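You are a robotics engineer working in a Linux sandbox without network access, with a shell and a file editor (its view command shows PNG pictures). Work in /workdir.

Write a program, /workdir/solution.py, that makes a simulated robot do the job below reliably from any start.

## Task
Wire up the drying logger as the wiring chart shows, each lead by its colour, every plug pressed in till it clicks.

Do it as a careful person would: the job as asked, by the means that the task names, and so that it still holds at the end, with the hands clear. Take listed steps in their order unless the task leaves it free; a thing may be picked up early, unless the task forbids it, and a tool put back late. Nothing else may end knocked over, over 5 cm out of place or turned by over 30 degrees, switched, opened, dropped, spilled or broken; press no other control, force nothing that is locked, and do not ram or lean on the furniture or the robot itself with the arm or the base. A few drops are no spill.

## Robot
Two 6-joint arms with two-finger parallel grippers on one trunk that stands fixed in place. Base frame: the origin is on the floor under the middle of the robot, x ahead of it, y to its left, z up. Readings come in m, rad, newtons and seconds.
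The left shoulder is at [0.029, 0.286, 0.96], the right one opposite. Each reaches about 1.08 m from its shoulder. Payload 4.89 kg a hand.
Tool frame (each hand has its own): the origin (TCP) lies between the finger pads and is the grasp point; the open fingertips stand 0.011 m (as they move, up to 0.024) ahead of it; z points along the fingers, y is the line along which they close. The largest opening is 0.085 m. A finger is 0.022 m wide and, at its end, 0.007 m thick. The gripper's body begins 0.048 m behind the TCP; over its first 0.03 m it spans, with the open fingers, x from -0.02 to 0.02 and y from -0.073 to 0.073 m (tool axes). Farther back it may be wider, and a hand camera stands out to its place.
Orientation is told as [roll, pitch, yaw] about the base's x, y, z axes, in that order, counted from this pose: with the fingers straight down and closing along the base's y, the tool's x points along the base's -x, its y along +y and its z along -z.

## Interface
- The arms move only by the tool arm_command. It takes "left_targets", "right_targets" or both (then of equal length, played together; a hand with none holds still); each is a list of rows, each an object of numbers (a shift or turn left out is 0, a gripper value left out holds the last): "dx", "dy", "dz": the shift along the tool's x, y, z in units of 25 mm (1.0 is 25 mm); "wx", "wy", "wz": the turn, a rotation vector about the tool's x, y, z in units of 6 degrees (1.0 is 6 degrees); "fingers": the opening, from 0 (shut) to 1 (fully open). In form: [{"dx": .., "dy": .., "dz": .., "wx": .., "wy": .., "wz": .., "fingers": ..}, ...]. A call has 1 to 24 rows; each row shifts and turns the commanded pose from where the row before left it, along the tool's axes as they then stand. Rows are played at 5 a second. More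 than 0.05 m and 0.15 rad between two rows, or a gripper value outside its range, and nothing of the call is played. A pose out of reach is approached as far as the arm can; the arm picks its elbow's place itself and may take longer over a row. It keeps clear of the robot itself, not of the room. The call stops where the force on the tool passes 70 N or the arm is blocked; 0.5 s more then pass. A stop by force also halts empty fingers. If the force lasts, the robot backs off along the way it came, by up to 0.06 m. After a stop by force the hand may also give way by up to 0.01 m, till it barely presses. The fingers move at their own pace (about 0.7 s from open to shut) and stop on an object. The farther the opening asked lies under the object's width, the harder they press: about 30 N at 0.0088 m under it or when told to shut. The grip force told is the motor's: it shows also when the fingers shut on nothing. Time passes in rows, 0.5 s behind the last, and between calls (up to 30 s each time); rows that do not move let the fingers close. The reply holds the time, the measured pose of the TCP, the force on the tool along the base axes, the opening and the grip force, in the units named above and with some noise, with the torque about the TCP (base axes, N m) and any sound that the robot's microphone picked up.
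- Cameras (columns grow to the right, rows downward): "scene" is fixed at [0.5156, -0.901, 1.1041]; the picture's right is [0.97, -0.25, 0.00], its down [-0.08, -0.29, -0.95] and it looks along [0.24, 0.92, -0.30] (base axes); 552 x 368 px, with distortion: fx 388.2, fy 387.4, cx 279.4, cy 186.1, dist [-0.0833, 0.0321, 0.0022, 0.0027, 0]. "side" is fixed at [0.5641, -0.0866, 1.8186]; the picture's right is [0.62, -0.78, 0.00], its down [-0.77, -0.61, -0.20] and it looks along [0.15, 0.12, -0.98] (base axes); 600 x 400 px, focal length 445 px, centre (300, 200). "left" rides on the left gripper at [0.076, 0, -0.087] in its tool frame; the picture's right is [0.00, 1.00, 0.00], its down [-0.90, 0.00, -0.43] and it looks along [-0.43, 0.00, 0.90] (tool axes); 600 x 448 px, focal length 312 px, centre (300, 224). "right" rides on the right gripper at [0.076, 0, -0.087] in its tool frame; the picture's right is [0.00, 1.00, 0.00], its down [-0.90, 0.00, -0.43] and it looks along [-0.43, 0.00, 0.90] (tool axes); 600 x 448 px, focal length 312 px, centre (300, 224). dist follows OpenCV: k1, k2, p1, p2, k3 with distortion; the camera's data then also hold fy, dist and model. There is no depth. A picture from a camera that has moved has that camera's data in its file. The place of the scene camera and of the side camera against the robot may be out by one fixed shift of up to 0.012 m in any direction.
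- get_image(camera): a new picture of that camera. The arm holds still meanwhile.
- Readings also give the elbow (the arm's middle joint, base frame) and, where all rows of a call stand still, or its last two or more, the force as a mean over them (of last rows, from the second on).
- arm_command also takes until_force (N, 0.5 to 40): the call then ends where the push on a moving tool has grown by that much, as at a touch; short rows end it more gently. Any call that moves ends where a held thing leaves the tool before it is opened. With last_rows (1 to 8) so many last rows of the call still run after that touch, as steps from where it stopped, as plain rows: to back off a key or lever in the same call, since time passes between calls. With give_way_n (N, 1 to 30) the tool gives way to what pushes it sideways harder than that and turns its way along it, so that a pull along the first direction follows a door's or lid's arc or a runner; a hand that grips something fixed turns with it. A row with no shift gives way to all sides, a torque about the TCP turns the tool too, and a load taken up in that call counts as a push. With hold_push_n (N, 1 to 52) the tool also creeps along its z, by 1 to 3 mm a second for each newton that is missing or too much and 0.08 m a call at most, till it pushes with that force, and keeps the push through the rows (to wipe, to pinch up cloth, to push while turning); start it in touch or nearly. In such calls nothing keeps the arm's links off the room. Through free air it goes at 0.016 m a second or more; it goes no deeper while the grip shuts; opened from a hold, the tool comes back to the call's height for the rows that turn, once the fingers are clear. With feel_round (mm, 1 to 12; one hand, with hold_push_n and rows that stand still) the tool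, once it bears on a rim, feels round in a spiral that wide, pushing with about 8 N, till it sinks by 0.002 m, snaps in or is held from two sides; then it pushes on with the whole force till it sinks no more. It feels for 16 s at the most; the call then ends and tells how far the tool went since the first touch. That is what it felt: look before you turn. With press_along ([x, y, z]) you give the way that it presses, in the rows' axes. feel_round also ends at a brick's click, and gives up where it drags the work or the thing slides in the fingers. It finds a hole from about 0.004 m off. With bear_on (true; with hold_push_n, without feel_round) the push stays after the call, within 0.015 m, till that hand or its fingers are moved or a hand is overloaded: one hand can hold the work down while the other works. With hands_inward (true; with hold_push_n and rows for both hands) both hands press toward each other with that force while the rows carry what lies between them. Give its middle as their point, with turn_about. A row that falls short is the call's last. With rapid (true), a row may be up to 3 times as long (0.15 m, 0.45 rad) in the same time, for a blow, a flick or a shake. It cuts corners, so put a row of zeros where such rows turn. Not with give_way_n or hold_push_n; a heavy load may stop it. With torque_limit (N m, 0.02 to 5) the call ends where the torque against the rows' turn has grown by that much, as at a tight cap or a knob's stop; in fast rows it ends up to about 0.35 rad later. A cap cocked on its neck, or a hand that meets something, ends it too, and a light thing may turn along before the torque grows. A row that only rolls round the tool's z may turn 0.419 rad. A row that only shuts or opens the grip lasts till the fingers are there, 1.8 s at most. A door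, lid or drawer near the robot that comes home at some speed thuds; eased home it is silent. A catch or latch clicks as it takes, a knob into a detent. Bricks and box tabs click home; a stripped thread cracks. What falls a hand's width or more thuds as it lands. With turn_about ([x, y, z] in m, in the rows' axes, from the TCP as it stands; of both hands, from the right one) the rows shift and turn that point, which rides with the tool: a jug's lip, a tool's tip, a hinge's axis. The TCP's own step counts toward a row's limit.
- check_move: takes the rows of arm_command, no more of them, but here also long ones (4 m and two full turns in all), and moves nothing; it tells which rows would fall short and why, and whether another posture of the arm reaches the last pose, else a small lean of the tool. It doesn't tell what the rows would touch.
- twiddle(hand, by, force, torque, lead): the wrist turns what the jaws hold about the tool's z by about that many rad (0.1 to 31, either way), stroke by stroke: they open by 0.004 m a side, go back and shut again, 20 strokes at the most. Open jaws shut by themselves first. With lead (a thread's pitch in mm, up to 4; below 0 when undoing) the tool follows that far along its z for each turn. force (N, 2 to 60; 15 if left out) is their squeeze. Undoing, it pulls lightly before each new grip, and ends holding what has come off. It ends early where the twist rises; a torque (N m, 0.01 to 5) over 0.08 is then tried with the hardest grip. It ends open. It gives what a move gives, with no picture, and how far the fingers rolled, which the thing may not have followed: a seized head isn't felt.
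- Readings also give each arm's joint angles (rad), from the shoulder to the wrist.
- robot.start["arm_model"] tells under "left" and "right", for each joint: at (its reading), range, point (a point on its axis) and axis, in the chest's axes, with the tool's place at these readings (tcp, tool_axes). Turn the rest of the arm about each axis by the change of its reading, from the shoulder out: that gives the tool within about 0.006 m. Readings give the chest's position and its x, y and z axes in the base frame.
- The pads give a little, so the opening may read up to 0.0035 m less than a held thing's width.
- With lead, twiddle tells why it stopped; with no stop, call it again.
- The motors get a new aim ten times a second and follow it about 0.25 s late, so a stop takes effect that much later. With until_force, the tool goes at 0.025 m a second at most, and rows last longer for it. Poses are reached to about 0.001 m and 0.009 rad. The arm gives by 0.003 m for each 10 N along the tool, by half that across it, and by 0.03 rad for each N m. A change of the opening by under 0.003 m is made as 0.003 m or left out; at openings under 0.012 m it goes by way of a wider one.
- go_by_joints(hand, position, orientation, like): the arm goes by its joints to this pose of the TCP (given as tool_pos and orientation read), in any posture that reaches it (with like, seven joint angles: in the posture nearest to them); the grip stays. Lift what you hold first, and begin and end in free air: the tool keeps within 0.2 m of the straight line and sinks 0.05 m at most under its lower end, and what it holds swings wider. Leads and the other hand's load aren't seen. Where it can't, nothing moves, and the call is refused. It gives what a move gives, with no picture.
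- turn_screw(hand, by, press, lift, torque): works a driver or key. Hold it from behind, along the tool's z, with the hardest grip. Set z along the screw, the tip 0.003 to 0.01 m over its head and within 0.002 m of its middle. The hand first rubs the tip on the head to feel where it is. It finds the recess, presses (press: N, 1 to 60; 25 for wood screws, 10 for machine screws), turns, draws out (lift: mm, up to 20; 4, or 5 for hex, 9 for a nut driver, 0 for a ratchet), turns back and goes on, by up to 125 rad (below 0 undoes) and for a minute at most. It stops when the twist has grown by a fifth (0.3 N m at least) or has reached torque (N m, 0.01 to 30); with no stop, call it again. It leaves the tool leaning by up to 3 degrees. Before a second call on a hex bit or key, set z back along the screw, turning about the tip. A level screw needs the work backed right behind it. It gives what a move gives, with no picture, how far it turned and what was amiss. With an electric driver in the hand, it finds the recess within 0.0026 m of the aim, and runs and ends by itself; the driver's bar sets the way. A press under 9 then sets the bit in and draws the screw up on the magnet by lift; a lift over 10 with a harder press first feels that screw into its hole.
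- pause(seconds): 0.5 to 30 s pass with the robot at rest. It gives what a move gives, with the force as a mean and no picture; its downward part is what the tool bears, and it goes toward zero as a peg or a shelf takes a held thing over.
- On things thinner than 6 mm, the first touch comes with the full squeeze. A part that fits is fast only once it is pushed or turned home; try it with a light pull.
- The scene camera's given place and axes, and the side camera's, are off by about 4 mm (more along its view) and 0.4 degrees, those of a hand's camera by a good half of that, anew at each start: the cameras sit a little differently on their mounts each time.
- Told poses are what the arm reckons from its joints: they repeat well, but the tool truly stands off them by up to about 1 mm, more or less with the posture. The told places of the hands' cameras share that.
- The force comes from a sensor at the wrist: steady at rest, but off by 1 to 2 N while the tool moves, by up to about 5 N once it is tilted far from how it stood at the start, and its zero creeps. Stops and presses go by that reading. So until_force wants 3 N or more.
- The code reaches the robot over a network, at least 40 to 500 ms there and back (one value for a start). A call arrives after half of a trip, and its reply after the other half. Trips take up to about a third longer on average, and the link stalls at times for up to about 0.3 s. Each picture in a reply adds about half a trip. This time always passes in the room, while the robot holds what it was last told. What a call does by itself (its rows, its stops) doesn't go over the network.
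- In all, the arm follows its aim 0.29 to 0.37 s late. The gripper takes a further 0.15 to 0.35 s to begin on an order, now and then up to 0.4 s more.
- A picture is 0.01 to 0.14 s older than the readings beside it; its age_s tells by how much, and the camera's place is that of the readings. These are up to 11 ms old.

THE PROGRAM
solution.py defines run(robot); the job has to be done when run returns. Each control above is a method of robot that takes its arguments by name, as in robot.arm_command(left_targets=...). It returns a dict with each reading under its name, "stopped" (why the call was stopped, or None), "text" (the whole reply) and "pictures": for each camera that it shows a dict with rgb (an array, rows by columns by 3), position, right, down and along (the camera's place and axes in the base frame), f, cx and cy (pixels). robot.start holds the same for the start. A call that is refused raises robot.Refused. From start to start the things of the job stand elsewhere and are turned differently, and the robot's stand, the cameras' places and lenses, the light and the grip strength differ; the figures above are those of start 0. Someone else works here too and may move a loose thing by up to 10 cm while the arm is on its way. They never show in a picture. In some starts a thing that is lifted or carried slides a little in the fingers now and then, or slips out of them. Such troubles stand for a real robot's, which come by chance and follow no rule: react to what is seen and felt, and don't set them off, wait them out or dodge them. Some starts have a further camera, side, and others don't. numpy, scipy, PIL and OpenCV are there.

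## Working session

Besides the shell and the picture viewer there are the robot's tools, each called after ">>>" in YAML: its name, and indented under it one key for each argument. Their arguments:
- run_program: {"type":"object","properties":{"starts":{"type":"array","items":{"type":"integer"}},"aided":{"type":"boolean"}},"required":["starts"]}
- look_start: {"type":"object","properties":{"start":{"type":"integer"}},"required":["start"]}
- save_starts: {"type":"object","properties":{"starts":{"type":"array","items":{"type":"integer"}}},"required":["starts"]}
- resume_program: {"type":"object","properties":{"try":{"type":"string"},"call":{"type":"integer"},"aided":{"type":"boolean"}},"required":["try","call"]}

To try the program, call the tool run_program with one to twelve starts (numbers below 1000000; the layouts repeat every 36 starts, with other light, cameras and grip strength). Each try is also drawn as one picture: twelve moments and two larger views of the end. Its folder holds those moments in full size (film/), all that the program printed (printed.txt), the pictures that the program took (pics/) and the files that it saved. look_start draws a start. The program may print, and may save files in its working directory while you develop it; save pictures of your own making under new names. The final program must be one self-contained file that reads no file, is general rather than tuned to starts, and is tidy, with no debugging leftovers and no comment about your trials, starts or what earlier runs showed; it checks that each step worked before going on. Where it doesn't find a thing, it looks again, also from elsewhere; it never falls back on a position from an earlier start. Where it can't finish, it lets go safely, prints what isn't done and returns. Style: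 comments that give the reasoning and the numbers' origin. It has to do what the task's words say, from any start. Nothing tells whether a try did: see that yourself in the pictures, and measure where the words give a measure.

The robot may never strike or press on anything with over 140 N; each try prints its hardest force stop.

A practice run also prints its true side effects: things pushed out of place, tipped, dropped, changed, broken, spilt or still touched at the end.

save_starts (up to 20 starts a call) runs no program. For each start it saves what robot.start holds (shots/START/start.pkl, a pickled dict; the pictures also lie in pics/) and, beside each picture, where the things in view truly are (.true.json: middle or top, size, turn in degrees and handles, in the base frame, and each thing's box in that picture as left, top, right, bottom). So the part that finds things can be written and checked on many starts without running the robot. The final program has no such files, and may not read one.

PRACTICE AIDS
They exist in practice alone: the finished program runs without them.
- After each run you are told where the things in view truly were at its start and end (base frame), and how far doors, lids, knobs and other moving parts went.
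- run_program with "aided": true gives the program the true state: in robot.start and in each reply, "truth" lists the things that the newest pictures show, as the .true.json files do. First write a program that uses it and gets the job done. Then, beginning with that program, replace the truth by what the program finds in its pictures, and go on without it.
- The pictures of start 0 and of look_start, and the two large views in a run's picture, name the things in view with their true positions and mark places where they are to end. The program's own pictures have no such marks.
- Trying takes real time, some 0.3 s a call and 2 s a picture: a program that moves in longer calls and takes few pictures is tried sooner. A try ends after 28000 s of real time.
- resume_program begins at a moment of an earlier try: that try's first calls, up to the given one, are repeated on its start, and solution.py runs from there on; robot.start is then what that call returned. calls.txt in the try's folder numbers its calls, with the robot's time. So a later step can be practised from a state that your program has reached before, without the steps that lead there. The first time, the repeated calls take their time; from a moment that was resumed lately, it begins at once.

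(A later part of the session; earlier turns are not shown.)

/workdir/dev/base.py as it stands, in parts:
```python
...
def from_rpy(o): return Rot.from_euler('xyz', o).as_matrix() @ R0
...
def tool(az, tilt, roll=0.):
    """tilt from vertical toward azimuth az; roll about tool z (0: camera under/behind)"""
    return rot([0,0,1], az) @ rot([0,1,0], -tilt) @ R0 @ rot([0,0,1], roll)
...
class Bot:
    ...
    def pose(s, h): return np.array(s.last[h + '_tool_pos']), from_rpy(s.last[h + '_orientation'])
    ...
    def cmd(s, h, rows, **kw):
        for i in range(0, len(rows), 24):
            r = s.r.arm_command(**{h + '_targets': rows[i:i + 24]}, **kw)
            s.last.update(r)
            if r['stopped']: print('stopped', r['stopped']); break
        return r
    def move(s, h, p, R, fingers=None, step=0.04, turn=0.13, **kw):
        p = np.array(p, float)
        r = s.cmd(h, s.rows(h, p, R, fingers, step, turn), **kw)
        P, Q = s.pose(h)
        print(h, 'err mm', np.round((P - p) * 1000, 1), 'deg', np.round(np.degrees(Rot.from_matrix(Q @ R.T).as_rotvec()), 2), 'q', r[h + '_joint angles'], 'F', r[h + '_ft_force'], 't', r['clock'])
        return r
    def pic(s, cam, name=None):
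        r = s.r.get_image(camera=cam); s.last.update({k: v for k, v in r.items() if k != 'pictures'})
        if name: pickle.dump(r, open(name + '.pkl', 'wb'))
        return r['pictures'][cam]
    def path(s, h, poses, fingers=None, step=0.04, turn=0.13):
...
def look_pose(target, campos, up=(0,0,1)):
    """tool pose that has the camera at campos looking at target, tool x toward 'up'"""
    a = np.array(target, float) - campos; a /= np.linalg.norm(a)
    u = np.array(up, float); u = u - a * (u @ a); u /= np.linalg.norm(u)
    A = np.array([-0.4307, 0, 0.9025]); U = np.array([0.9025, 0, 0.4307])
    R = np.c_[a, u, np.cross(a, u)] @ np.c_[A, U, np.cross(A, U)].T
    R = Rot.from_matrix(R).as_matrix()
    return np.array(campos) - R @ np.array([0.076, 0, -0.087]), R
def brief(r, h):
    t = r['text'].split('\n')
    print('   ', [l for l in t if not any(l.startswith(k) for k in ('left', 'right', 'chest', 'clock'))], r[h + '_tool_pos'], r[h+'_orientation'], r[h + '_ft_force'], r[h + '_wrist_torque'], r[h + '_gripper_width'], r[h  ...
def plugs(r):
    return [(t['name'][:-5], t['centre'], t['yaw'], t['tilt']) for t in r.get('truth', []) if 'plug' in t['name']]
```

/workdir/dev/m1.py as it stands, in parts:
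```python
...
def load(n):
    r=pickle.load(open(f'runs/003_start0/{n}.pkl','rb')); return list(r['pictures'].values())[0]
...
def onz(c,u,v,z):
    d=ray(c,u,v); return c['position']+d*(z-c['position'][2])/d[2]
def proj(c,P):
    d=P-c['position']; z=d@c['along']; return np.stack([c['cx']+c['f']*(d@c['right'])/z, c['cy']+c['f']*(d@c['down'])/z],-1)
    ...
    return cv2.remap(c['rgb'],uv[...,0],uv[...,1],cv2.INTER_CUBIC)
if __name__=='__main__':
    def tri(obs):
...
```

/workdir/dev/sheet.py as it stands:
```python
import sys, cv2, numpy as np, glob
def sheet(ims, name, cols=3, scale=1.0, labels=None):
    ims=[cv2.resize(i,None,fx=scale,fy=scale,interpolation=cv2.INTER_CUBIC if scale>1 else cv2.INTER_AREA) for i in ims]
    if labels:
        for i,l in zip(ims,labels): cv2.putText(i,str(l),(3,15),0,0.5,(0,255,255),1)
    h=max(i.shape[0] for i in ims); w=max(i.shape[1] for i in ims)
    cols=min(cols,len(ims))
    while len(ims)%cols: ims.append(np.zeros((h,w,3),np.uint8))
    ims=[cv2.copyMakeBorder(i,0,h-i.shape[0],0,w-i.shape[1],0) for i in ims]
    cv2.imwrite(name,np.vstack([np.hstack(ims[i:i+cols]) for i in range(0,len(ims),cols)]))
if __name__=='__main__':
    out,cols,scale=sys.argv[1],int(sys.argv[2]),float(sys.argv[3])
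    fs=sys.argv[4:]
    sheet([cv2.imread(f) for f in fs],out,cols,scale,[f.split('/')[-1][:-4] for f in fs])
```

View /workdir/v/a.png

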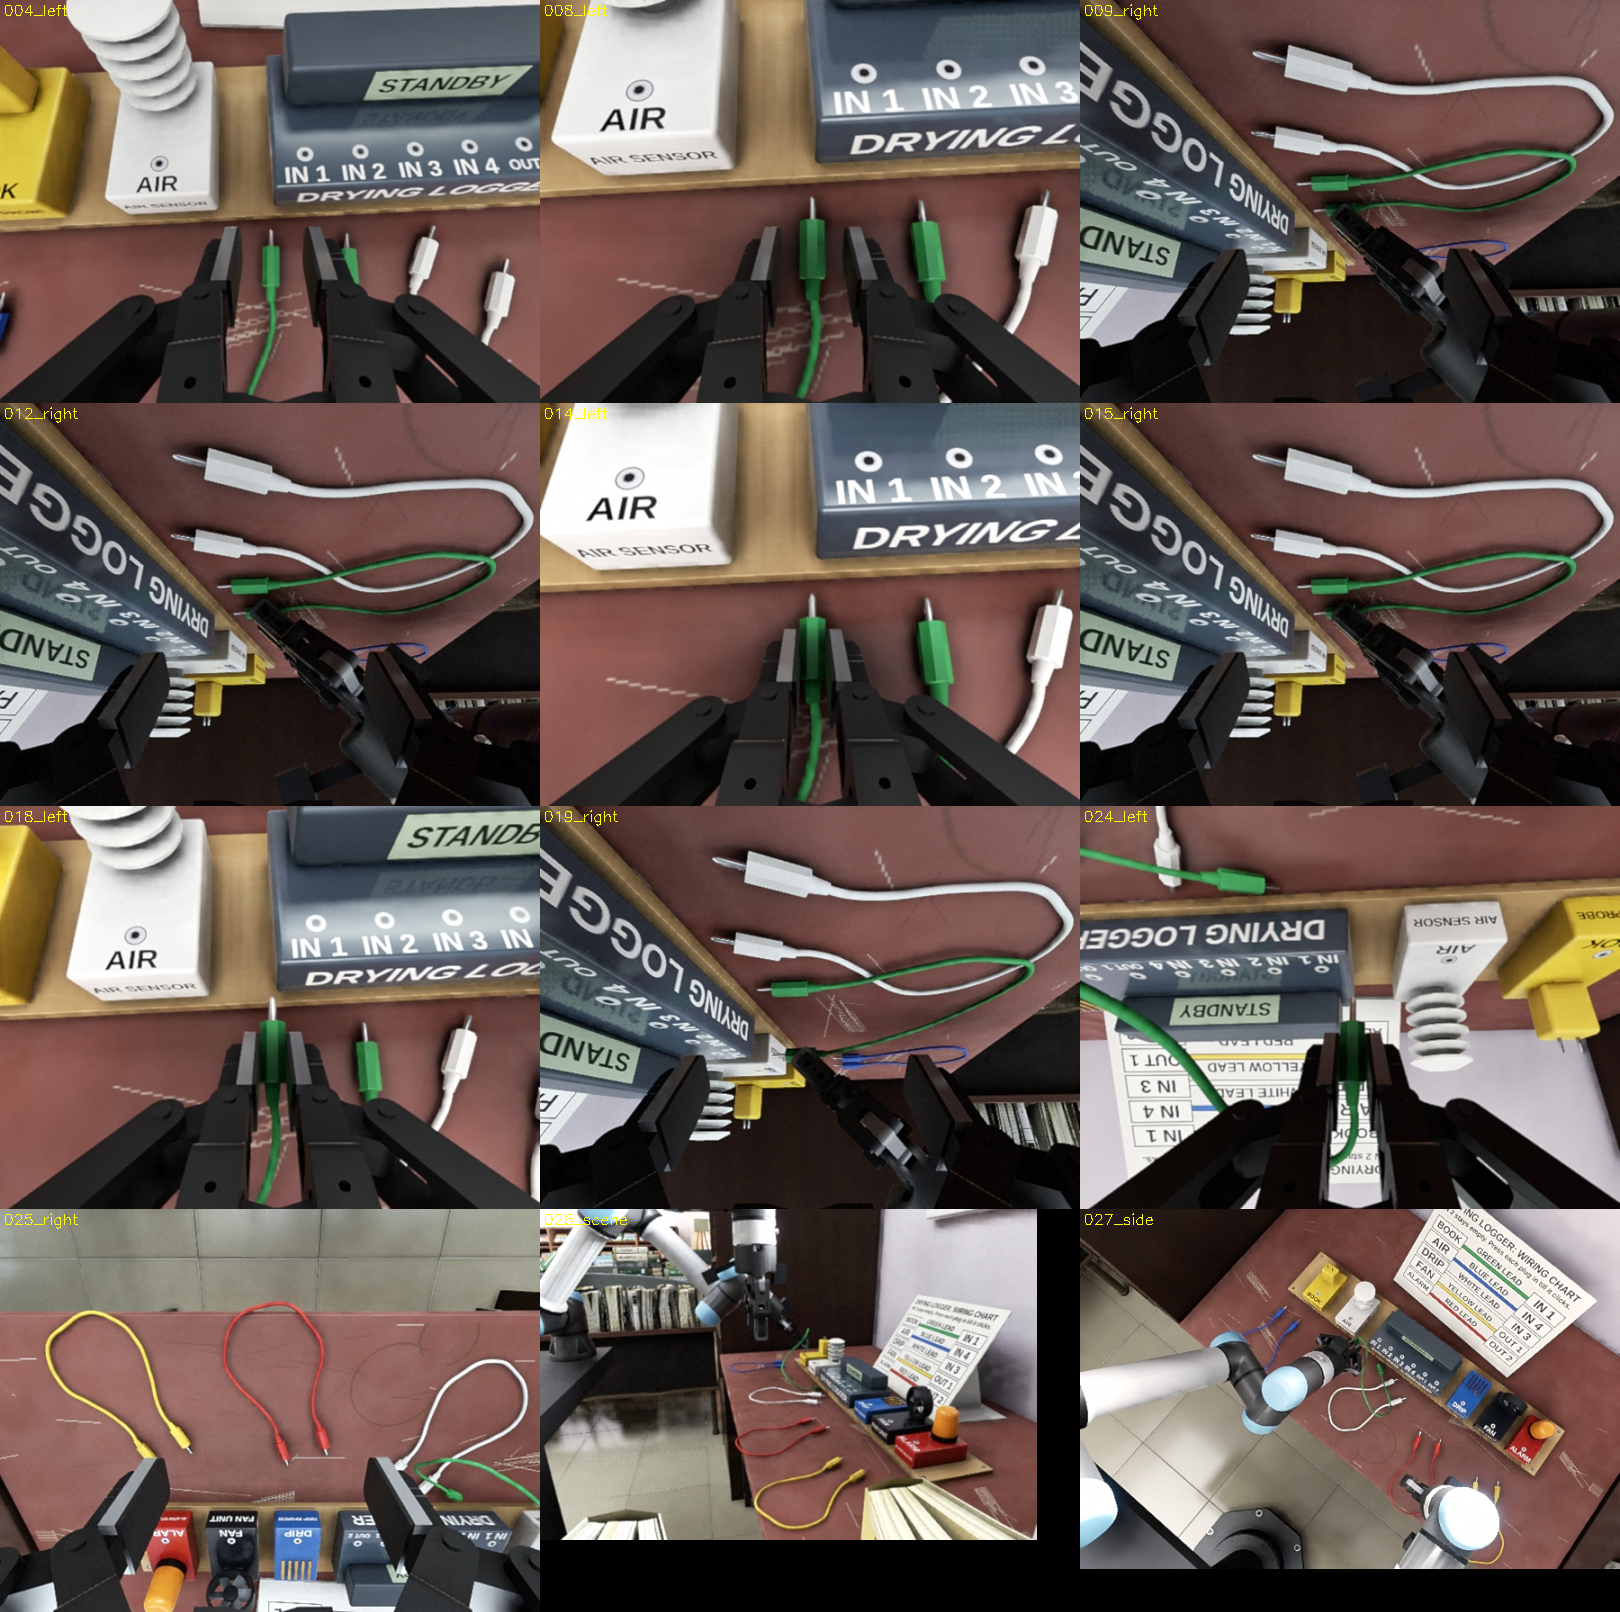

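```bash
cd /workdir; cat > dev/e3.py <<'EOF'
def run(robot):
    b = Bot(robot); h = 'left'
    th = np.radians(45); az = np.radians(-3); c = np.array([0.818, 0.092, 0.7456])
    a = np.array([np.cos(az), np.sin(az), 0])
    Rg = from_rpy([0.002, 0.785, 3.094]); pg = np.array([0.8001, 0.0922, 0.7657])
    tip = Rg.T @ (c + 0.026 * a - pg); tip[1] = 0; ax = Rg.T @ a; ax[1] = 0
    print(tip, ax)
    S = np.array([0.8838, 0.0665, 0.790]); R = tool(0, th)
    b.move(h, S + [0, 0, 0.03] - R @ tip, R, step=0.02); b.pic(h, 'c0')
    b.move('right', *look_pose(S, S + [-0.08, -0.24, 0.14], (0, 0, -1)))
    b.move(h, S + [0, 0, 0.004] - R @ tip, R, step=0.01); b.pic(h, 'c1'); b.pic('right', 'c2'); print(plugs(b.last)[:2])
    r = b.cmd(h, [{}] * 3, hold_push_n=25, feel_round=4, press_along=[float(x) for x in ax]); brief(r, h)
    b.pic(h, 'c3'); b.pic('right', 'c4'); print(plugs(b.last)[:2])
    r = b.cmd(h, [dict(fingers=0.3)]); brief(r, h)
    p, R = b.pose(h)
    r = b.move(h, p - R[:, 2] * 0.06, R, step=0.015); brief(r, h)
    b.pic(h, 'c5'); b.pic('right', 'c6'); print(plugs(b.last)[:2])
    b.move('right', [0.62, -0.25, 0.98], tool(0, 0))
    b.move(h, [0.70, 0.1, 0.95], tool(0, 0), fingers=1.)
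    b.pic(h, 'c7'); b.pic('scene'); b.pic('side'); print(plugs(b.last)[:2])
EOF
cat dev/base.py dev/e3.py > solution.py
```

```text
(no output)
```

>>> resume_program:
  try: "runs/005_start0"
  call: 23
  aided: true

```text
start 0: the program ran to its end; ended at 62 s after 18 calls; force stops 0; side effects: none; picture: runs/006_start0/film.png
truly, at the start (base frame, m): green lead middle [0.701, 0.071, 0.744]; green plug middle [0.818, 0.092, 0.746], turned -93.0 degrees; green plug middle [0.814, 0.035, 0.747], turned -95.0 degrees; blue lead middle [0.671, 0.323, 0.743]; blue plug middle [0.787, 0.341, 0.746], turned -95.0 degrees; blue plug middle [0.782, 0.285, 0.746], turned -95.0 degrees; white lead middle [0.705, 0.01, 0.743]; white plug middle [0.818, -0.024, 0.746], turned -120.0 degrees; white plug middle [0.79, -0.072, 0.746], turned -120.0 degrees; yellow lead middle [0.649, -0.446, 0.743]; yellow plug middle [0.738, -0.368, 0.746], turned -62.0 degrees; yellow plug middle [0.763, -0.418, 0.746], turned -62.0 degrees; red lead middle [0.64, -0.242, 0.743]; red plug middle [0.739, -0.179, 0.746], turned -71.0 degrees; red plug middle [0.757, -0.232, 0.746], turned -71.0 degrees
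truly, at the end (base frame, m): green lead middle [0.827, -0.055, 0.761]; green plug middle [0.882, 0.053, 0.796], turned -5.0 degrees; green plug middle [0.842, 0.022, 0.747], turned 4.0 degrees; blue lead middle [0.671, 0.323, 0.743]; blue plug middle [0.787, 0.341, 0.746], turned -95.0 degrees; blue plug middle [0.782, 0.285, 0.746], turned -95.0 degrees; white lead middle [0.705, 0.01, 0.743]; white plug middle [0.818, -0.024, 0.747], turned -120.0 degrees; white plug middle [0.79, -0.072, 0.747], turned -120.0 degrees; yellow lead middle [0.649, -0.446, 0.743]; yellow plug middle [0.738, -0.368, 0.746], turned -62.0 degrees; yellow plug middle [0.763, -0.418, 0.746], turned -62.0 degrees; red lead middle [0.64, -0.242, 0.743]; red plug middle [0.739, -0.179, 0.746], turned -71.0 degrees; red plug middle [0.757, -0.232, 0.746], turned -71.0 degrees
[0.01683934 0.         0.04523917] [0.70738023 0.         0.70682527]
left err mm [-0.1  0.   0.5] deg [-0.2  -0.32  0.2 ] q [0.325, 0.922, 0.0, 1.347, 3.032, 1.799, 0.237] F [-1.1, 0.3, 1.1] t 30.5
right err mm [-0.8 -0.6 -0.8] deg [0.09 0.12 0.15] q [0.113, 0.819, 0.0, 1.227, 2.334, 1.012, -1.056] F [-0.9, 0.8, -0.4] t 33.5
left err mm [-0.  -0.1  0.6] deg [-0.    0.08  0.11] q [0.325, 0.962, 0.0, 1.342, 3.06, 1.799, 0.236] F [-0.3, 0.5, 1.0] t 34.9
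[('green', [0.883, 0.067, 0.82], 91.0, 1), ('green', [0.844, 0.022, 0.75], -20.0, 74)]
    ['the left tool went since the first touch: [-0.004, -0.0006, -0.0032]'] [0.8595, 0.0658, 0.8298] [-0.01, -0.794, 0.021] [-0.3, -4.3, 9.3] [-0.13, -0.07, -0.04] 0.0127 29.9 52.8
[('green', [0.878, 0.066, 0.815], 97.0, 10), ('green', [0.845, 0.021, 0.747], 0.0, 86)]
    [] [0.8594, 0.0662, 0.8298] [-0.01, -0.794, 0.021] [-0.2, 0.1, 1.3] [0.06, 0.09, 0.03] 0.0256 0.0 54.8
left err mm [ 0.3  1.5 -4.7] deg [ 0.6   0.41 -0.02] q [0.349, 0.843, 0.0, 1.497, 3.094, 1.827, 0.26] F [-0.3, 0.2, 0.9] t 56.3
    [] [0.8169, 0.0674, 0.8672] [0.005, -0.787, 0.01] [-0.3, 0.2, 0.9] [0.07, 0.05, 0.02] 0.0256 0.1 56.3
[('green', [0.882, 0.053, 0.796], -5.0, 86), ('green', [0.842, 0.022, 0.747], 4.0, 86)]
right err mm [0.2 0.8 1.3] deg [0.11 0.11 0.11] q [0.065, 0.257, 0.0, 1.7, 1.955, 1.569, 0.063] F [-0.6, 0.0, 0.1] t 59.5
left err mm [-0.4  0.5  0.3] deg [-0.29  0.23  0.29] q [0.272, 0.574, 0.0, 1.319, 1.892, 1.566, 0.278] F [-0.4, -0.3, 0.4] t 61.6
[('green', [0.882, 0.053, 0.796], -5.0, 86), ('green', [0.842, 0.022, 0.747], 4.0, 86)]
```

```bash
cd /workdir; python3 dev/sheet.py v/a.png 3 0.9 $(ls runs/006_start0/pics/*.png | grep -v /000_ | tail -10 | head -9)
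```

```text
(no output)
```

View /workdir/v/a.png

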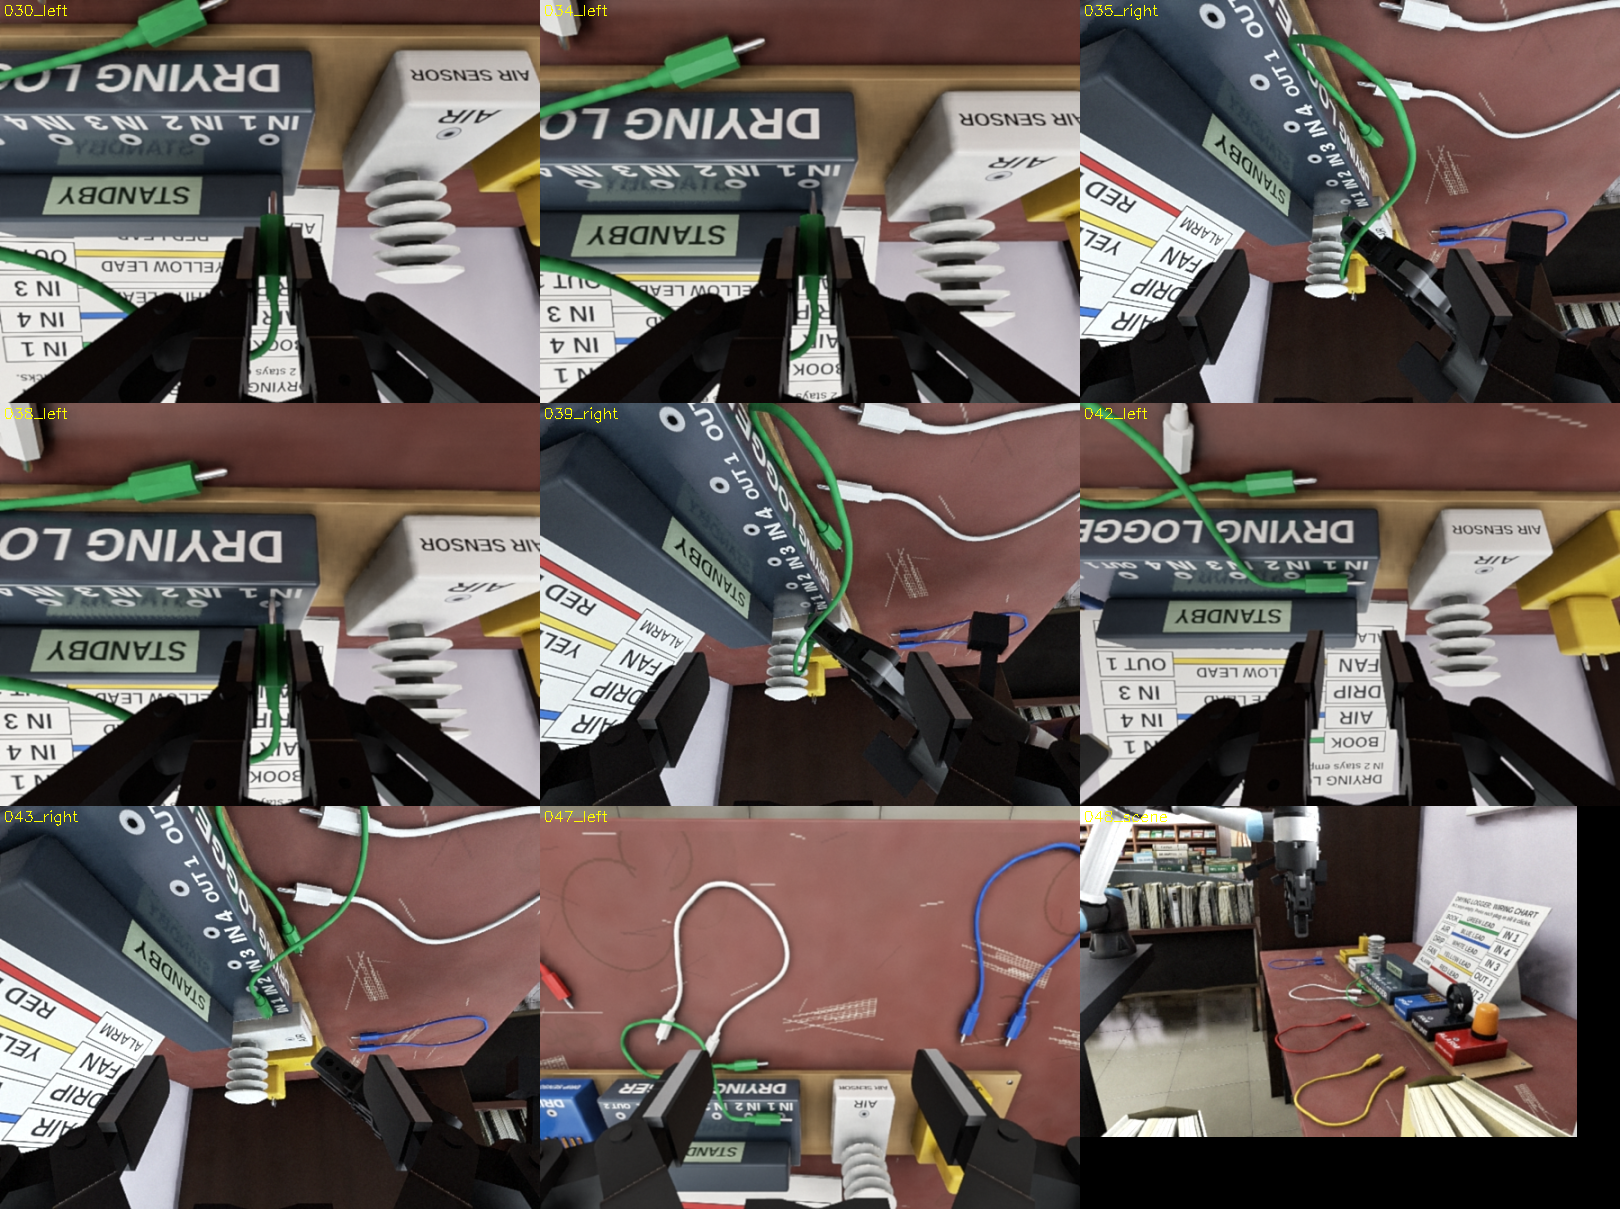

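```bash
cd /workdir; cat > dev/m2.py <<'EOF'
exec(open('dev/m1.py').read().split("if __name__")[0])
import glob
from scipy.optimize import least_squares
def patch(c, P, half=0.009, res=0.00025):
    g = np.arange(-half, half + res / 2, res)
    X, Y = np.meshgrid(g, g, indexing='ij')
    uv = proj(c, P + np.stack([X, Y, X * 0], -1)).astype(np.float32)
    gray = cv2.cvtColor(c['rgb'], cv2.COLOR_RGB2GRAY).astype(np.float32)
    return cv2.remap(gray, uv[..., 0], uv[..., 1], cv2.INTER_CUBIC), g, uv
def ring(c, P, half=0.009):
    im, g, uv = patch(c, P, half)
    if uv.min() < 0 or uv[..., 0].max() > 599 or uv[..., 1].max() > 447: return None
    t = np.arange(-0.004, 0.00401, 0.00025); r = np.hypot(*np.meshgrid(t, t))
    T = np.clip((r - 0.0012) / 0.0014, 0, 1).astype(np.float32); M = (r <= 0.0038).astype(np.float32)
    s = cv2.matchTemplate(im, T, cv2.TM_CCOEFF_NORMED, mask=M); s[~np.isfinite(s)] = -1
    i, j = np.unravel_index(s.argmax(), s.shape)
    if min(i, j) < 1 or i >= s.shape[0] - 1 or j >= s.shape[1] - 1: return None
    d = lambda a, b, e: 0.5 * (a - e) / (a - 2 * b + e)
    Q = P + [g[i + 16] + 0.00025 * d(*s[i - 1:i + 2, j]), g[j + 16] + 0.00025 * d(*s[i, j - 1:j + 2]), 0]
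    return Q, s[i, j]
names = ['BOOK','AIR','IN1','IN2','IN3','IN4','OUT1','OUT2','DRIP','FAN','ALARM']
ys = [0.28,0.168,0.069,0.031,-0.007,-0.045,-0.083,-0.121,-0.208,-0.302,-0.39]
if __name__ == '__main__':
  for hand in ('left', 'right'):
    obs = []
    for f in sorted(glob.glob('runs/00[356]_start0/*.pkl')):
        r = pickle.load(open(f, 'rb'))
        if hand not in r['pictures']: continue
        c = r['pictures'][hand]; out = []
        for k, y in enumerate(ys):
            P = np.array([0.884, y, 0.789])
            d = P - c['position']
            if d @ c['along'] < 0.02 or -d[2] / np.linalg.norm(d) < 0.35: continue
            m = ring(c, P, 0.011)
            if m and m[1] > 0.88: obs.append((c, k, proj(c, m[0]), f)); out.append(f"{names[k]} {m[0][0]:.4f} {m[0][1]:.4f} {m[1]:.2f}")
        print(f[5:], out)
    def cam(c, x):
        B = np.c_[c['right'], c['down'], c['along']]
        B2 = B @ Rot.from_rotvec(x[3:6]).as_matrix()
        return dict(c, position=c['position'] + B @ x[:3], right=B2[:, 0], down=B2[:, 1], along=B2[:, 2])
    S0 = np.array([[0.884, y, 0.789] for y in ys])
    def res(x):
        S = S0 + x[6:].reshape(-1, 3)
        return np.r_[np.ravel([(proj(cam(c, x), S[k]) - uv) / 0.5 for c, k, uv, f in obs]), x[:3] / 0.002, x[3:6] / 0.004, x[6:] / 0.01]
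    s = least_squares(res, np.zeros(39), loss='soft_l1', x_scale=0.001)
    print(hand, s.x[:6]); print(S0 + s.x[6:].reshape(-1, 3)); print(np.round(s.fun[:2 * len(obs)] * 0.5, 1))
EOF
python3 dev/m2.py
```

```text
003_start0/a0.pkl ['BOOK 0.8823 0.2804 0.97', 'AIR 0.8828 0.1662 0.97', 'IN3 0.8871 -0.0126 0.95', 'IN4 0.8873 -0.0512 0.96', 'OUT1 0.8876 -0.0898 0.95']
003_start0/a2.pkl ['AIR 0.8819 0.1665 0.97', 'IN1 0.8857 0.0643 0.95', 'IN2 0.8858 0.0256 0.94']
003_start0/a3.pkl ['AIR 0.8813 0.1637 0.98', 'IN1 0.8851 0.0661 0.96', 'IN2 0.8853 0.0276 0.96', 'IN3 0.8857 -0.0109 0.95', 'OUT2 0.8862 -0.1272 0.94']
003_start0/a4.pkl []
003_start0/a7.pkl []
005_start0/b0.pkl ['AIR 0.8846 0.1633 0.97', 'IN1 0.8869 0.0634 0.97', 'IN2 0.8869 0.0249 0.97', 'IN3 0.8870 -0.0136 0.97']
005_start0/b1.pkl ['AIR 0.8836 0.1622 0.97', 'IN1 0.8874 0.0627 0.97']
005_start0/b4.pkl ['AIR 0.8839 0.1626 0.97', 'IN1 0.8882 0.0627 0.95']
005_start0/b6.pkl ['AIR 0.8843 0.1631 0.98', 'IN1 0.8875 0.0631 0.92', 'IN2 0.8875 0.0244 0.93']
005_start0/b8.pkl ['IN1 0.8840 0.0659 0.96', 'IN2 0.8841 0.0276 0.96', 'IN3 0.8845 -0.0109 0.96', 'IN4 0.8848 -0.0495 0.95', 'OUT1 0.8851 -0.0881 0.93']
006_start0/c0.pkl ['IN1 0.8833 0.0661 0.97', 'IN2 0.8835 0.0280 0.97', 'IN3 0.8839 -0.0104 0.96', 'IN4 0.8841 -0.0490 0.97']
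006_start0/c1.pkl ['IN1 0.8831 0.0662 0.96', 'IN2 0.8831 0.0282 0.95', 'IN3 0.8835 -0.0102 0.97']
006_start0/c3.pkl []
006_start0/c5.pkl ['IN2 0.8849 0.0278 0.94', 'IN3 0.8853 -0.0109 0.97', 'IN4 0.8855 -0.0497 0.95']
006_start0/c7.pkl ['AIR 0.8814 0.1654 0.96', 'IN3 0.8864 -0.0114 0.96', 'OUT2 0.8871 -0.1273 0.96']
left [-0.0018  0.0013  0.0018  0.0021  0.003   0.002 ]
[[ 0.8832  0.2794  0.7882]
 [ 0.8854  0.165   0.7852]
 [ 0.8855  0.0647  0.7892]
 [ 0.8855  0.0268  0.7893]
 [ 0.8856 -0.0114  0.7893]
 [ 0.8853 -0.0492  0.7897]
 [ 0.8859 -0.0877  0.7894]
 [ 0.8851 -0.1256  0.79  ]
 [ 0.884  -0.208   0.789 ]
 [ 0.884  -0.302   0.789 ]
 [ 0.884  -0.39    0.789 ]]
[ 0.   0.   0.  -0.3 -0.2 -0.2 -0.4 -0.2 -0.4 -0.2  0.2  0.1  0.   0.   0.1  0.1  0.3  0.2  0.2 -0.   0.4 -0.   0.4 -0.1  0.2 -0.1  0.2  0.2  0.1
  0.   0.1 -0.1  0.2 -0.3 -0.8 -0.6 -0.3 -0.8  0.4  0.2 -0.3  0.2  0.3  0.2  0.1  0.4 -0.2  0.2 -0.1 -0.1  0.1 -0.   0.2 -0.1  0.2  0.2  0.3 -0.1
 -0.4  0.1 -0.1  0.1 -0.1 -0.1  0.   0.2 -0.3  0.1 -0.1  0.4  0.2  0.4 -0.4 -0.7 -0.1 -0.8  0.  -0.4 -0.   0.1 -0.   0.2 -0.3  0.2]
003_start0/a1.pkl ['IN1 0.8875 0.0661 0.97', 'IN2 0.8874 0.0279 0.96', 'IN3 0.8874 -0.0103 0.96', 'OUT2 0.8874 -0.1248 0.96', 'DRIP 0.8839 -0.2103 0.97', 'FAN 0.8839 -0.3042 0.97']
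003_start0/a5.pkl ['IN4 0.8861 -0.0485 0.98', 'DRIP 0.8829 -0.2095 0.97']
003_start0/a6.pkl ['AIR 0.8789 0.1612 0.93', 'IN1 0.8873 0.0662 0.94', 'IN2 0.8870 0.0278 0.94', 'IN3 0.8875 -0.0106 0.91', 'IN4 0.8877 -0.0489 0.91', 'OUT1 0.8875 -0.0873 0.93', 'OUT2 0.8874 -0.1256 0.92', 'DRIP 0.8789 -0.2058 0.92']
005_start0/b2.pkl []
005_start0/b3.pkl []
005_start0/b5.pkl []
005_start0/b7.pkl []
005_start0/b9.pkl ['IN1 0.8884 0.0675 0.96', 'OUT2 0.8885 -0.1240 0.97', 'DRIP 0.8836 -0.2102 0.96', 'FAN 0.8836 -0.3045 0.95']
006_start0/c2.pkl ['IN1 0.8863 0.0667 0.93', 'IN2 0.8865 0.0283 0.95', 'IN3 0.8865 -0.0098 0.96', 'IN4 0.8865 -0.0480 0.97', 'OUT1 0.8865 -0.0861 0.95']
006_start0/c4.pkl ['IN1 0.8862 0.0668 0.92', 'IN2 0.8866 0.0284 0.94', 'IN3 0.8867 -0.0097 0.96', 'IN4 0.8866 -0.0480 0.97', 'OUT1 0.8866 -0.0862 0.95']
006_start0/c6.pkl ['IN3 0.8866 -0.0098 0.96', 'IN4 0.8866 -0.0480 0.97', 'OUT1 0.8866 -0.0862 0.95']
right [ 0.0008  0.0006  0.0003  0.0054  0.0002 -0.0007]
[[ 0.884   0.28    0.789 ]
 [ 0.8839  0.1657  0.7853]
 [ 0.8853  0.0663  0.7885]
 [ 0.8858  0.0284  0.7882]
 [ 0.8857 -0.01    0.7886]
 [ 0.8857 -0.0479  0.7886]
 [ 0.8859 -0.0861  0.7887]
 [ 0.8853 -0.1241  0.7889]
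 [ 0.8852 -0.209   0.7851]
 [ 0.8849 -0.3039  0.7856]
 [ 0.884  -0.39    0.789 ]]
[ 0.3 -0.2  0.1 -0.   0.1  0.   0.1 -0.   0.3 -0.1  0.  -0.1 -0.   0.4 -0.2 -0.   0.   0.  -0.1 -0.1 -0.1 -0.1 -0.1 -0.1  0.  -0.1  0.1  0.1  0.
  0.1  0.1  0.1 -0.4 -0.1 -0.2 -0.  -0.   0.  -0.   0.1 -0.   0.2 -0.1  0.1 -0.1  0.  -0.  -0.  -0.1 -0.  -0.2  0.2  0.  -0.   0.1 -0.1  0.1 -0.1
  0.1 -0.1  0.   0.   0.1 -0.   0.   0.1]
```

```bash
cd /workdir; cat > dev/crop.py <<'EOF'
import sys; sys.path.insert(0,'/workdir/dev')
from sheet import *
def crop(f,x,y,w=60,h=60,s=4):
    im=cv2.imread(f) if isinstance(f,str) else f
    return cv2.resize(im[max(0,y-h):y+h,max(0,x-w):x+w],None,fx=s,fy=s,interpolation=cv2.INTER_CUBIC)
EOF
python3 -c "
import sys; sys.path.insert(0,'dev')
from crop import *
p='runs/006_start0/pics/'
sheet([crop(p+'034_left.png',300,250,40,70,4),crop(p+'038_left.png',300,250,40,70,4),crop(p+'035_right.png',300,250,40,70,4),crop(p+'039_right.png',300,250,40,70,4)],'v/a.png',4)
"
```

```text
(no output)
```

View /workdir/v/a.png

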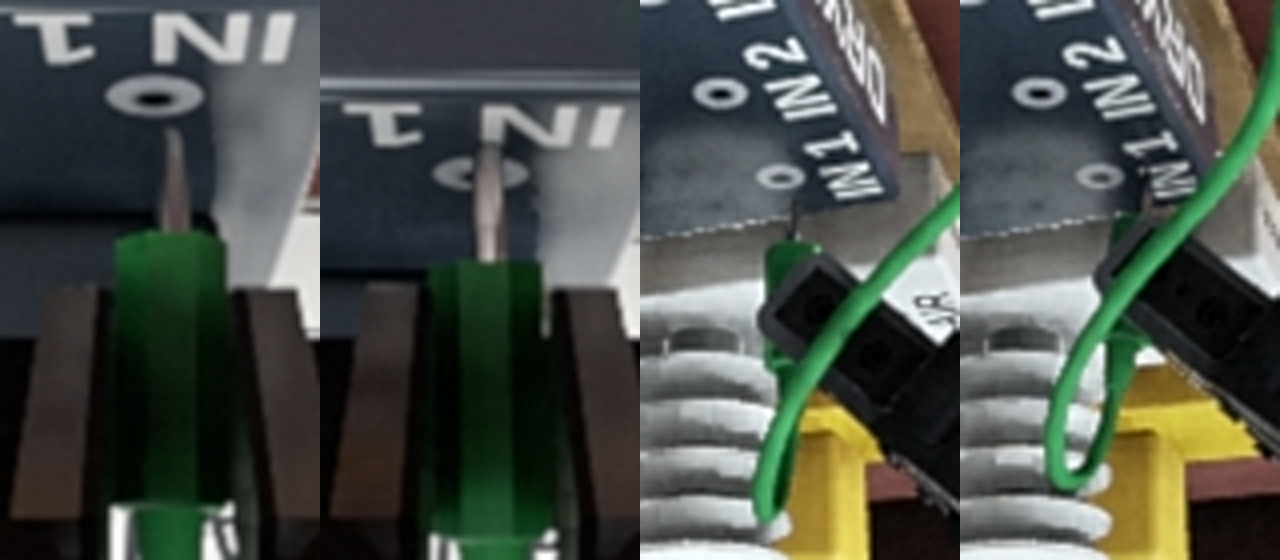

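```bash
cd /workdir; cat > dev/e4.py <<'EOF'
def run(robot):
    b = Bot(robot); h = 'left'
    th = np.radians(45); az = np.radians(-3); c = np.array([0.818, 0.092, 0.7456])
    tip = np.array([0.01683934, 0., 0.04523917])
    S = np.array([0.8858, 0.0648, 0.7893]); R = tool(0, th)
    b.move(h, S + [0, 0, 0.03] - R @ tip, R, step=0.02)
    b.move('right', *look_pose(S, S + [-0.08, -0.24, 0.14], (0, 0, -1)))
    b.move(h, S + [0, 0, 0.003] - R @ tip, R, step=0.01)
    b.move(h, S + [0, 0, 0.002] - R @ tip, R, step=0.01); b.pic(h, 'c1'); b.pic('right', 'c2'); print(plugs(b.last)[:1])
    d = R.T @ [0, 0, -0.001] / 0.025
    for i in range(26):
        r = b.cmd(h, [dict(dx=float(d[0]), dy=float(d[1]), dz=float(d[2]))])
        p, Q = b.pose(h)
        print(i, np.round((p + Q @ tip - S) * 1000, 1), r[h + '_ft_force'], [l for l in r['text'].split('\n') if not any(l.startswith(k) for k in ('left', 'right', 'chest', 'clock'))], [k for k in r if not any(k.startswith(x) for x in ('left', 'right', 'chest', 'clock', 'text', 'truth', 'pictures', 'stopped'))])
        if r[h + '_ft_force'][2] > 45: break
        if i in (8, 14): b.pic(h, f'd{i}'); b.pic('right', f'e{i}'); print(plugs(b.last)[:1])
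    b.pic(h, 'c3'); b.pic('right', 'c4'); print(plugs(b.last)[:1])
    p, R = b.pose(h)
    b.move(h, p + [0, 0, 0.001], R)
    r = b.cmd(h, [dict(fingers=0.3)]); brief(r, h)
    p, R = b.pose(h)
    r = b.move(h, p - R[:, 2] * 0.06, R, step=0.015); brief(r, h)
    b.pic(h, 'c5'); b.pic('right', 'c6'); print(plugs(b.last)[:2])
EOF
cat dev/base.py dev/e4.py > solution.py
```

```text
(no output)
```

>>> resume_program:
  try: "runs/005_start0"
  call: 23
  aided: true

```text
start 0: the program ran to its end; ended at 67 s after 43 calls; force stops 0; side effects: none; picture: runs/007_start0/film.png
truly, at the start (base frame, m): green lead middle [0.701, 0.071, 0.744]; green plug middle [0.818, 0.092, 0.746], turned -93.0 degrees; green plug middle [0.814, 0.035, 0.747], turned -95.0 degrees; blue lead middle [0.671, 0.323, 0.743]; blue plug middle [0.787, 0.341, 0.746], turned -95.0 degrees; blue plug middle [0.782, 0.285, 0.746], turned -95.0 degrees; white lead middle [0.705, 0.01, 0.743]; white plug middle [0.818, -0.024, 0.746], turned -120.0 degrees; white plug middle [0.79, -0.072, 0.746], turned -120.0 degrees; yellow lead middle [0.649, -0.446, 0.743]; yellow plug middle [0.738, -0.368, 0.746], turned -62.0 degrees; yellow plug middle [0.763, -0.418, 0.746], turned -62.0 degrees; red lead middle [0.64, -0.242, 0.743]; red plug middle [0.739, -0.179, 0.746], turned -71.0 degrees; red plug middle [0.757, -0.232, 0.746], turned -71.0 degrees
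truly, at the end (base frame, m): green lead middle [0.844, -0.037, 0.801]; green plug middle [0.885, 0.065, 0.801], turned 91.0 degrees; green plug middle [0.843, 0.02, 0.748], turned 1.0 degrees; blue lead middle [0.671, 0.323, 0.743]; blue plug middle [0.787, 0.341, 0.746], turned -95.0 degrees; blue plug middle [0.782, 0.285, 0.746], turned -95.0 degrees; white lead middle [0.705, 0.01, 0.743]; white plug middle [0.818, -0.024, 0.747], turned -120.0 degrees; white plug middle [0.79, -0.072, 0.747], turned -120.0 degrees; yellow lead middle [0.649, -0.446, 0.743]; yellow plug middle [0.738, -0.368, 0.746], turned -62.0 degrees; yellow plug middle [0.763, -0.418, 0.746], turned -62.0 degrees; red lead middle [0.64, -0.242, 0.743]; red plug middle [0.739, -0.179, 0.746], turned -71.0 degrees; red plug middle [0.757, -0.232, 0.746], turned -71.0 degrees; wiring chart middle [1.146, -0.067, 0.873], turned -95.0 degrees
left err mm [0.1 0.1 0.4] deg [-0.12 -0.32  0.28] q [0.325, 0.927, 0.0, 1.335, 3.026, 1.799, 0.237] F [-1.2, 0.5, 0.9] t 30.4
right err mm [-0.7 -0.2 -0.6] deg [0.16 0.14 0.07] q [0.112, 0.822, 0.0, 1.222, 2.334, 1.014, -1.052] F [-0.5, 1.1, -0.2] t 33.5
left err mm [-0.   0.1 -0.3] deg [0.08 0.19 0.2 ] q [0.325, 0.969, 0.0, 1.332, 3.054, 1.799, 0.236] F [-0.6, 0.6, 1.1] t 34.9
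left err mm [-0.1  0.2  0.6] deg [-0.08 -0.21  0.15] q [0.325, 0.97, 0.0, 1.335, 3.068, 1.799, 0.236] F [-0.8, 0.8, 0.8] t 35.8
[('green', [0.885, 0.065, 0.818], 91.0, 1)]
0 [0.  0.2 1.7] [-0.9, 0.4, 1.1] [] []
1 [-0.1  0.1  0.5] [-0.8, 0.5, 1.1] [] []
2 [ 0.   0.2 -0.6] [-0.9, 0.6, 1.1] [] []
3 [ 0.  -0.  -1.8] [-1.1, 0.2, 1.0] [] []
4 [ 0.2 -0.4 -2.4] [-0.9, -0.1, 1.9] [] []
5 [ 0.2 -0.4 -2.9] [-0.8, 0.3, 2.4] [] []
6 [ 0.1 -0.2 -3.4] [-0.8, 0.3, 3.4] [] []
7 [ 0.3 -0.2 -4.5] [-0.6, 0.5, 4.4] [] []
8 [ 0.2 -0.2 -4.9] [-0.7, 0.5, 5.0] [] []
[('green', [0.885, 0.065, 0.81], 91.0, 1)]
9 [ 0.2 -0.2 -5.3] [-0.5, 0.3, 4.6] [] []
10 [ 0.1 -0.2 -6.9] [-0.4, 0.2, 4.8] [] []
11 [ 0.1 -0.2 -7.1] [-0.9, 0.2, 4.8] [] []
12 [ 0.3 -0.2 -7.6] [-0.9, 0.4, 6.1] [] []
13 [ 0.2 -0.2 -8.1] [-1.0, 0.4, 7.5] [] []
14 [ 0.1 -0.1 -8.1] [-1.2, 0.6, 7.8] [] []
[('green', [0.885, 0.065, 0.807], 91.0, 1)]
15 [ 0.2 -0.2 -8.5] [-1.3, 0.8, 9.0] [] []
16 [ 0.1 -0.4 -8.6] [-1.3, 0.7, 9.5] [] []
17 [ 0.  -0.2 -9.3] [-1.5, 1.1, 11.1] [] []
18 [ 0.3 -0.2 -9.9] [-1.6, 0.9, 12.4] [] []
19 [  0.3  -0.1 -10. ] [-1.5, 0.9, 13.0] [] []
20 [  0.2  -0.3 -12. ] [-0.6, 0.9, 11.7] [] []
21 [  0.4  -0.3 -12.8] [-1.1, 0.8, 12.1] ['heard: snap'] ['heard']
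22 [  0.3  -0.3 -13.7] [-1.1, 1.0, 12.1] [] []
23 [  0.3  -0.3 -13.7] [-1.3, 1.1, 13.8] [] []
24 [  0.4  -0.3 -13.7] [-1.4, 1.2, 15.5] [] []
25 [  0.5  -0.2 -13.7] [-1.9, 1.1, 17.0] [] []
[('green', [0.885, 0.065, 0.801], 91.0, 1)]
left err mm [ 0.1  0.  -1. ] deg [ 0.04  0.11 -0.07] q [0.326, 1.004, 0.0, 1.333, 3.115, 1.805, 0.236] F [-1.2, 1.1, 15.4] t 62.4
    [] [0.8654, 0.0647, 0.819] [-0.004, -0.805, 0.007] [-0.8, 0.3, 1.2] [0.06, 0.03, 0.03] 0.0256 0.0 64.6
left err mm [ 0.6  0.2 -7.5] deg [ 0.24  0.92 -0.56] q [0.344, 0.876, 0.0, 1.48, 3.115, 1.81, 0.243] F [-0.5, 0.0, 0.9] t 66.3
    [] [0.8227, 0.0648, 0.8531] [0.002, -0.789, -0.007] [-0.5, 0.0, 0.9] [0.11, 0.03, 0.05] 0.0256 0.0 66.3
[('green', [0.885, 0.065, 0.801], 91.0, 1), ('green', [0.843, 0.02, 0.748], 1.0, 84)]
```

```bash
cd /workdir; python3 -c "
import sys,glob; sys.path.insert(0,'dev')
from crop import *
fs=sorted(glob.glob('runs/007_start0/pics/*.png'))[-4:]
print(fs)
sheet([cv2.imread(fs[2]),cv2.imread(fs[3]),crop(fs[0],300,250,40,56,4),crop(fs[1],300,240,40,56,4)],'v/a.png',4,0.8)
"; python3 -c "import mujoco; print(mujoco.__version__)"
```

```text
['runs/007_start0/pics/071_left.png', 'runs/007_start0/pics/072_right.png', 'runs/007_start0/pics/077_left.png', 'runs/007_start0/pics/078_right.png']
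3.10.0
```

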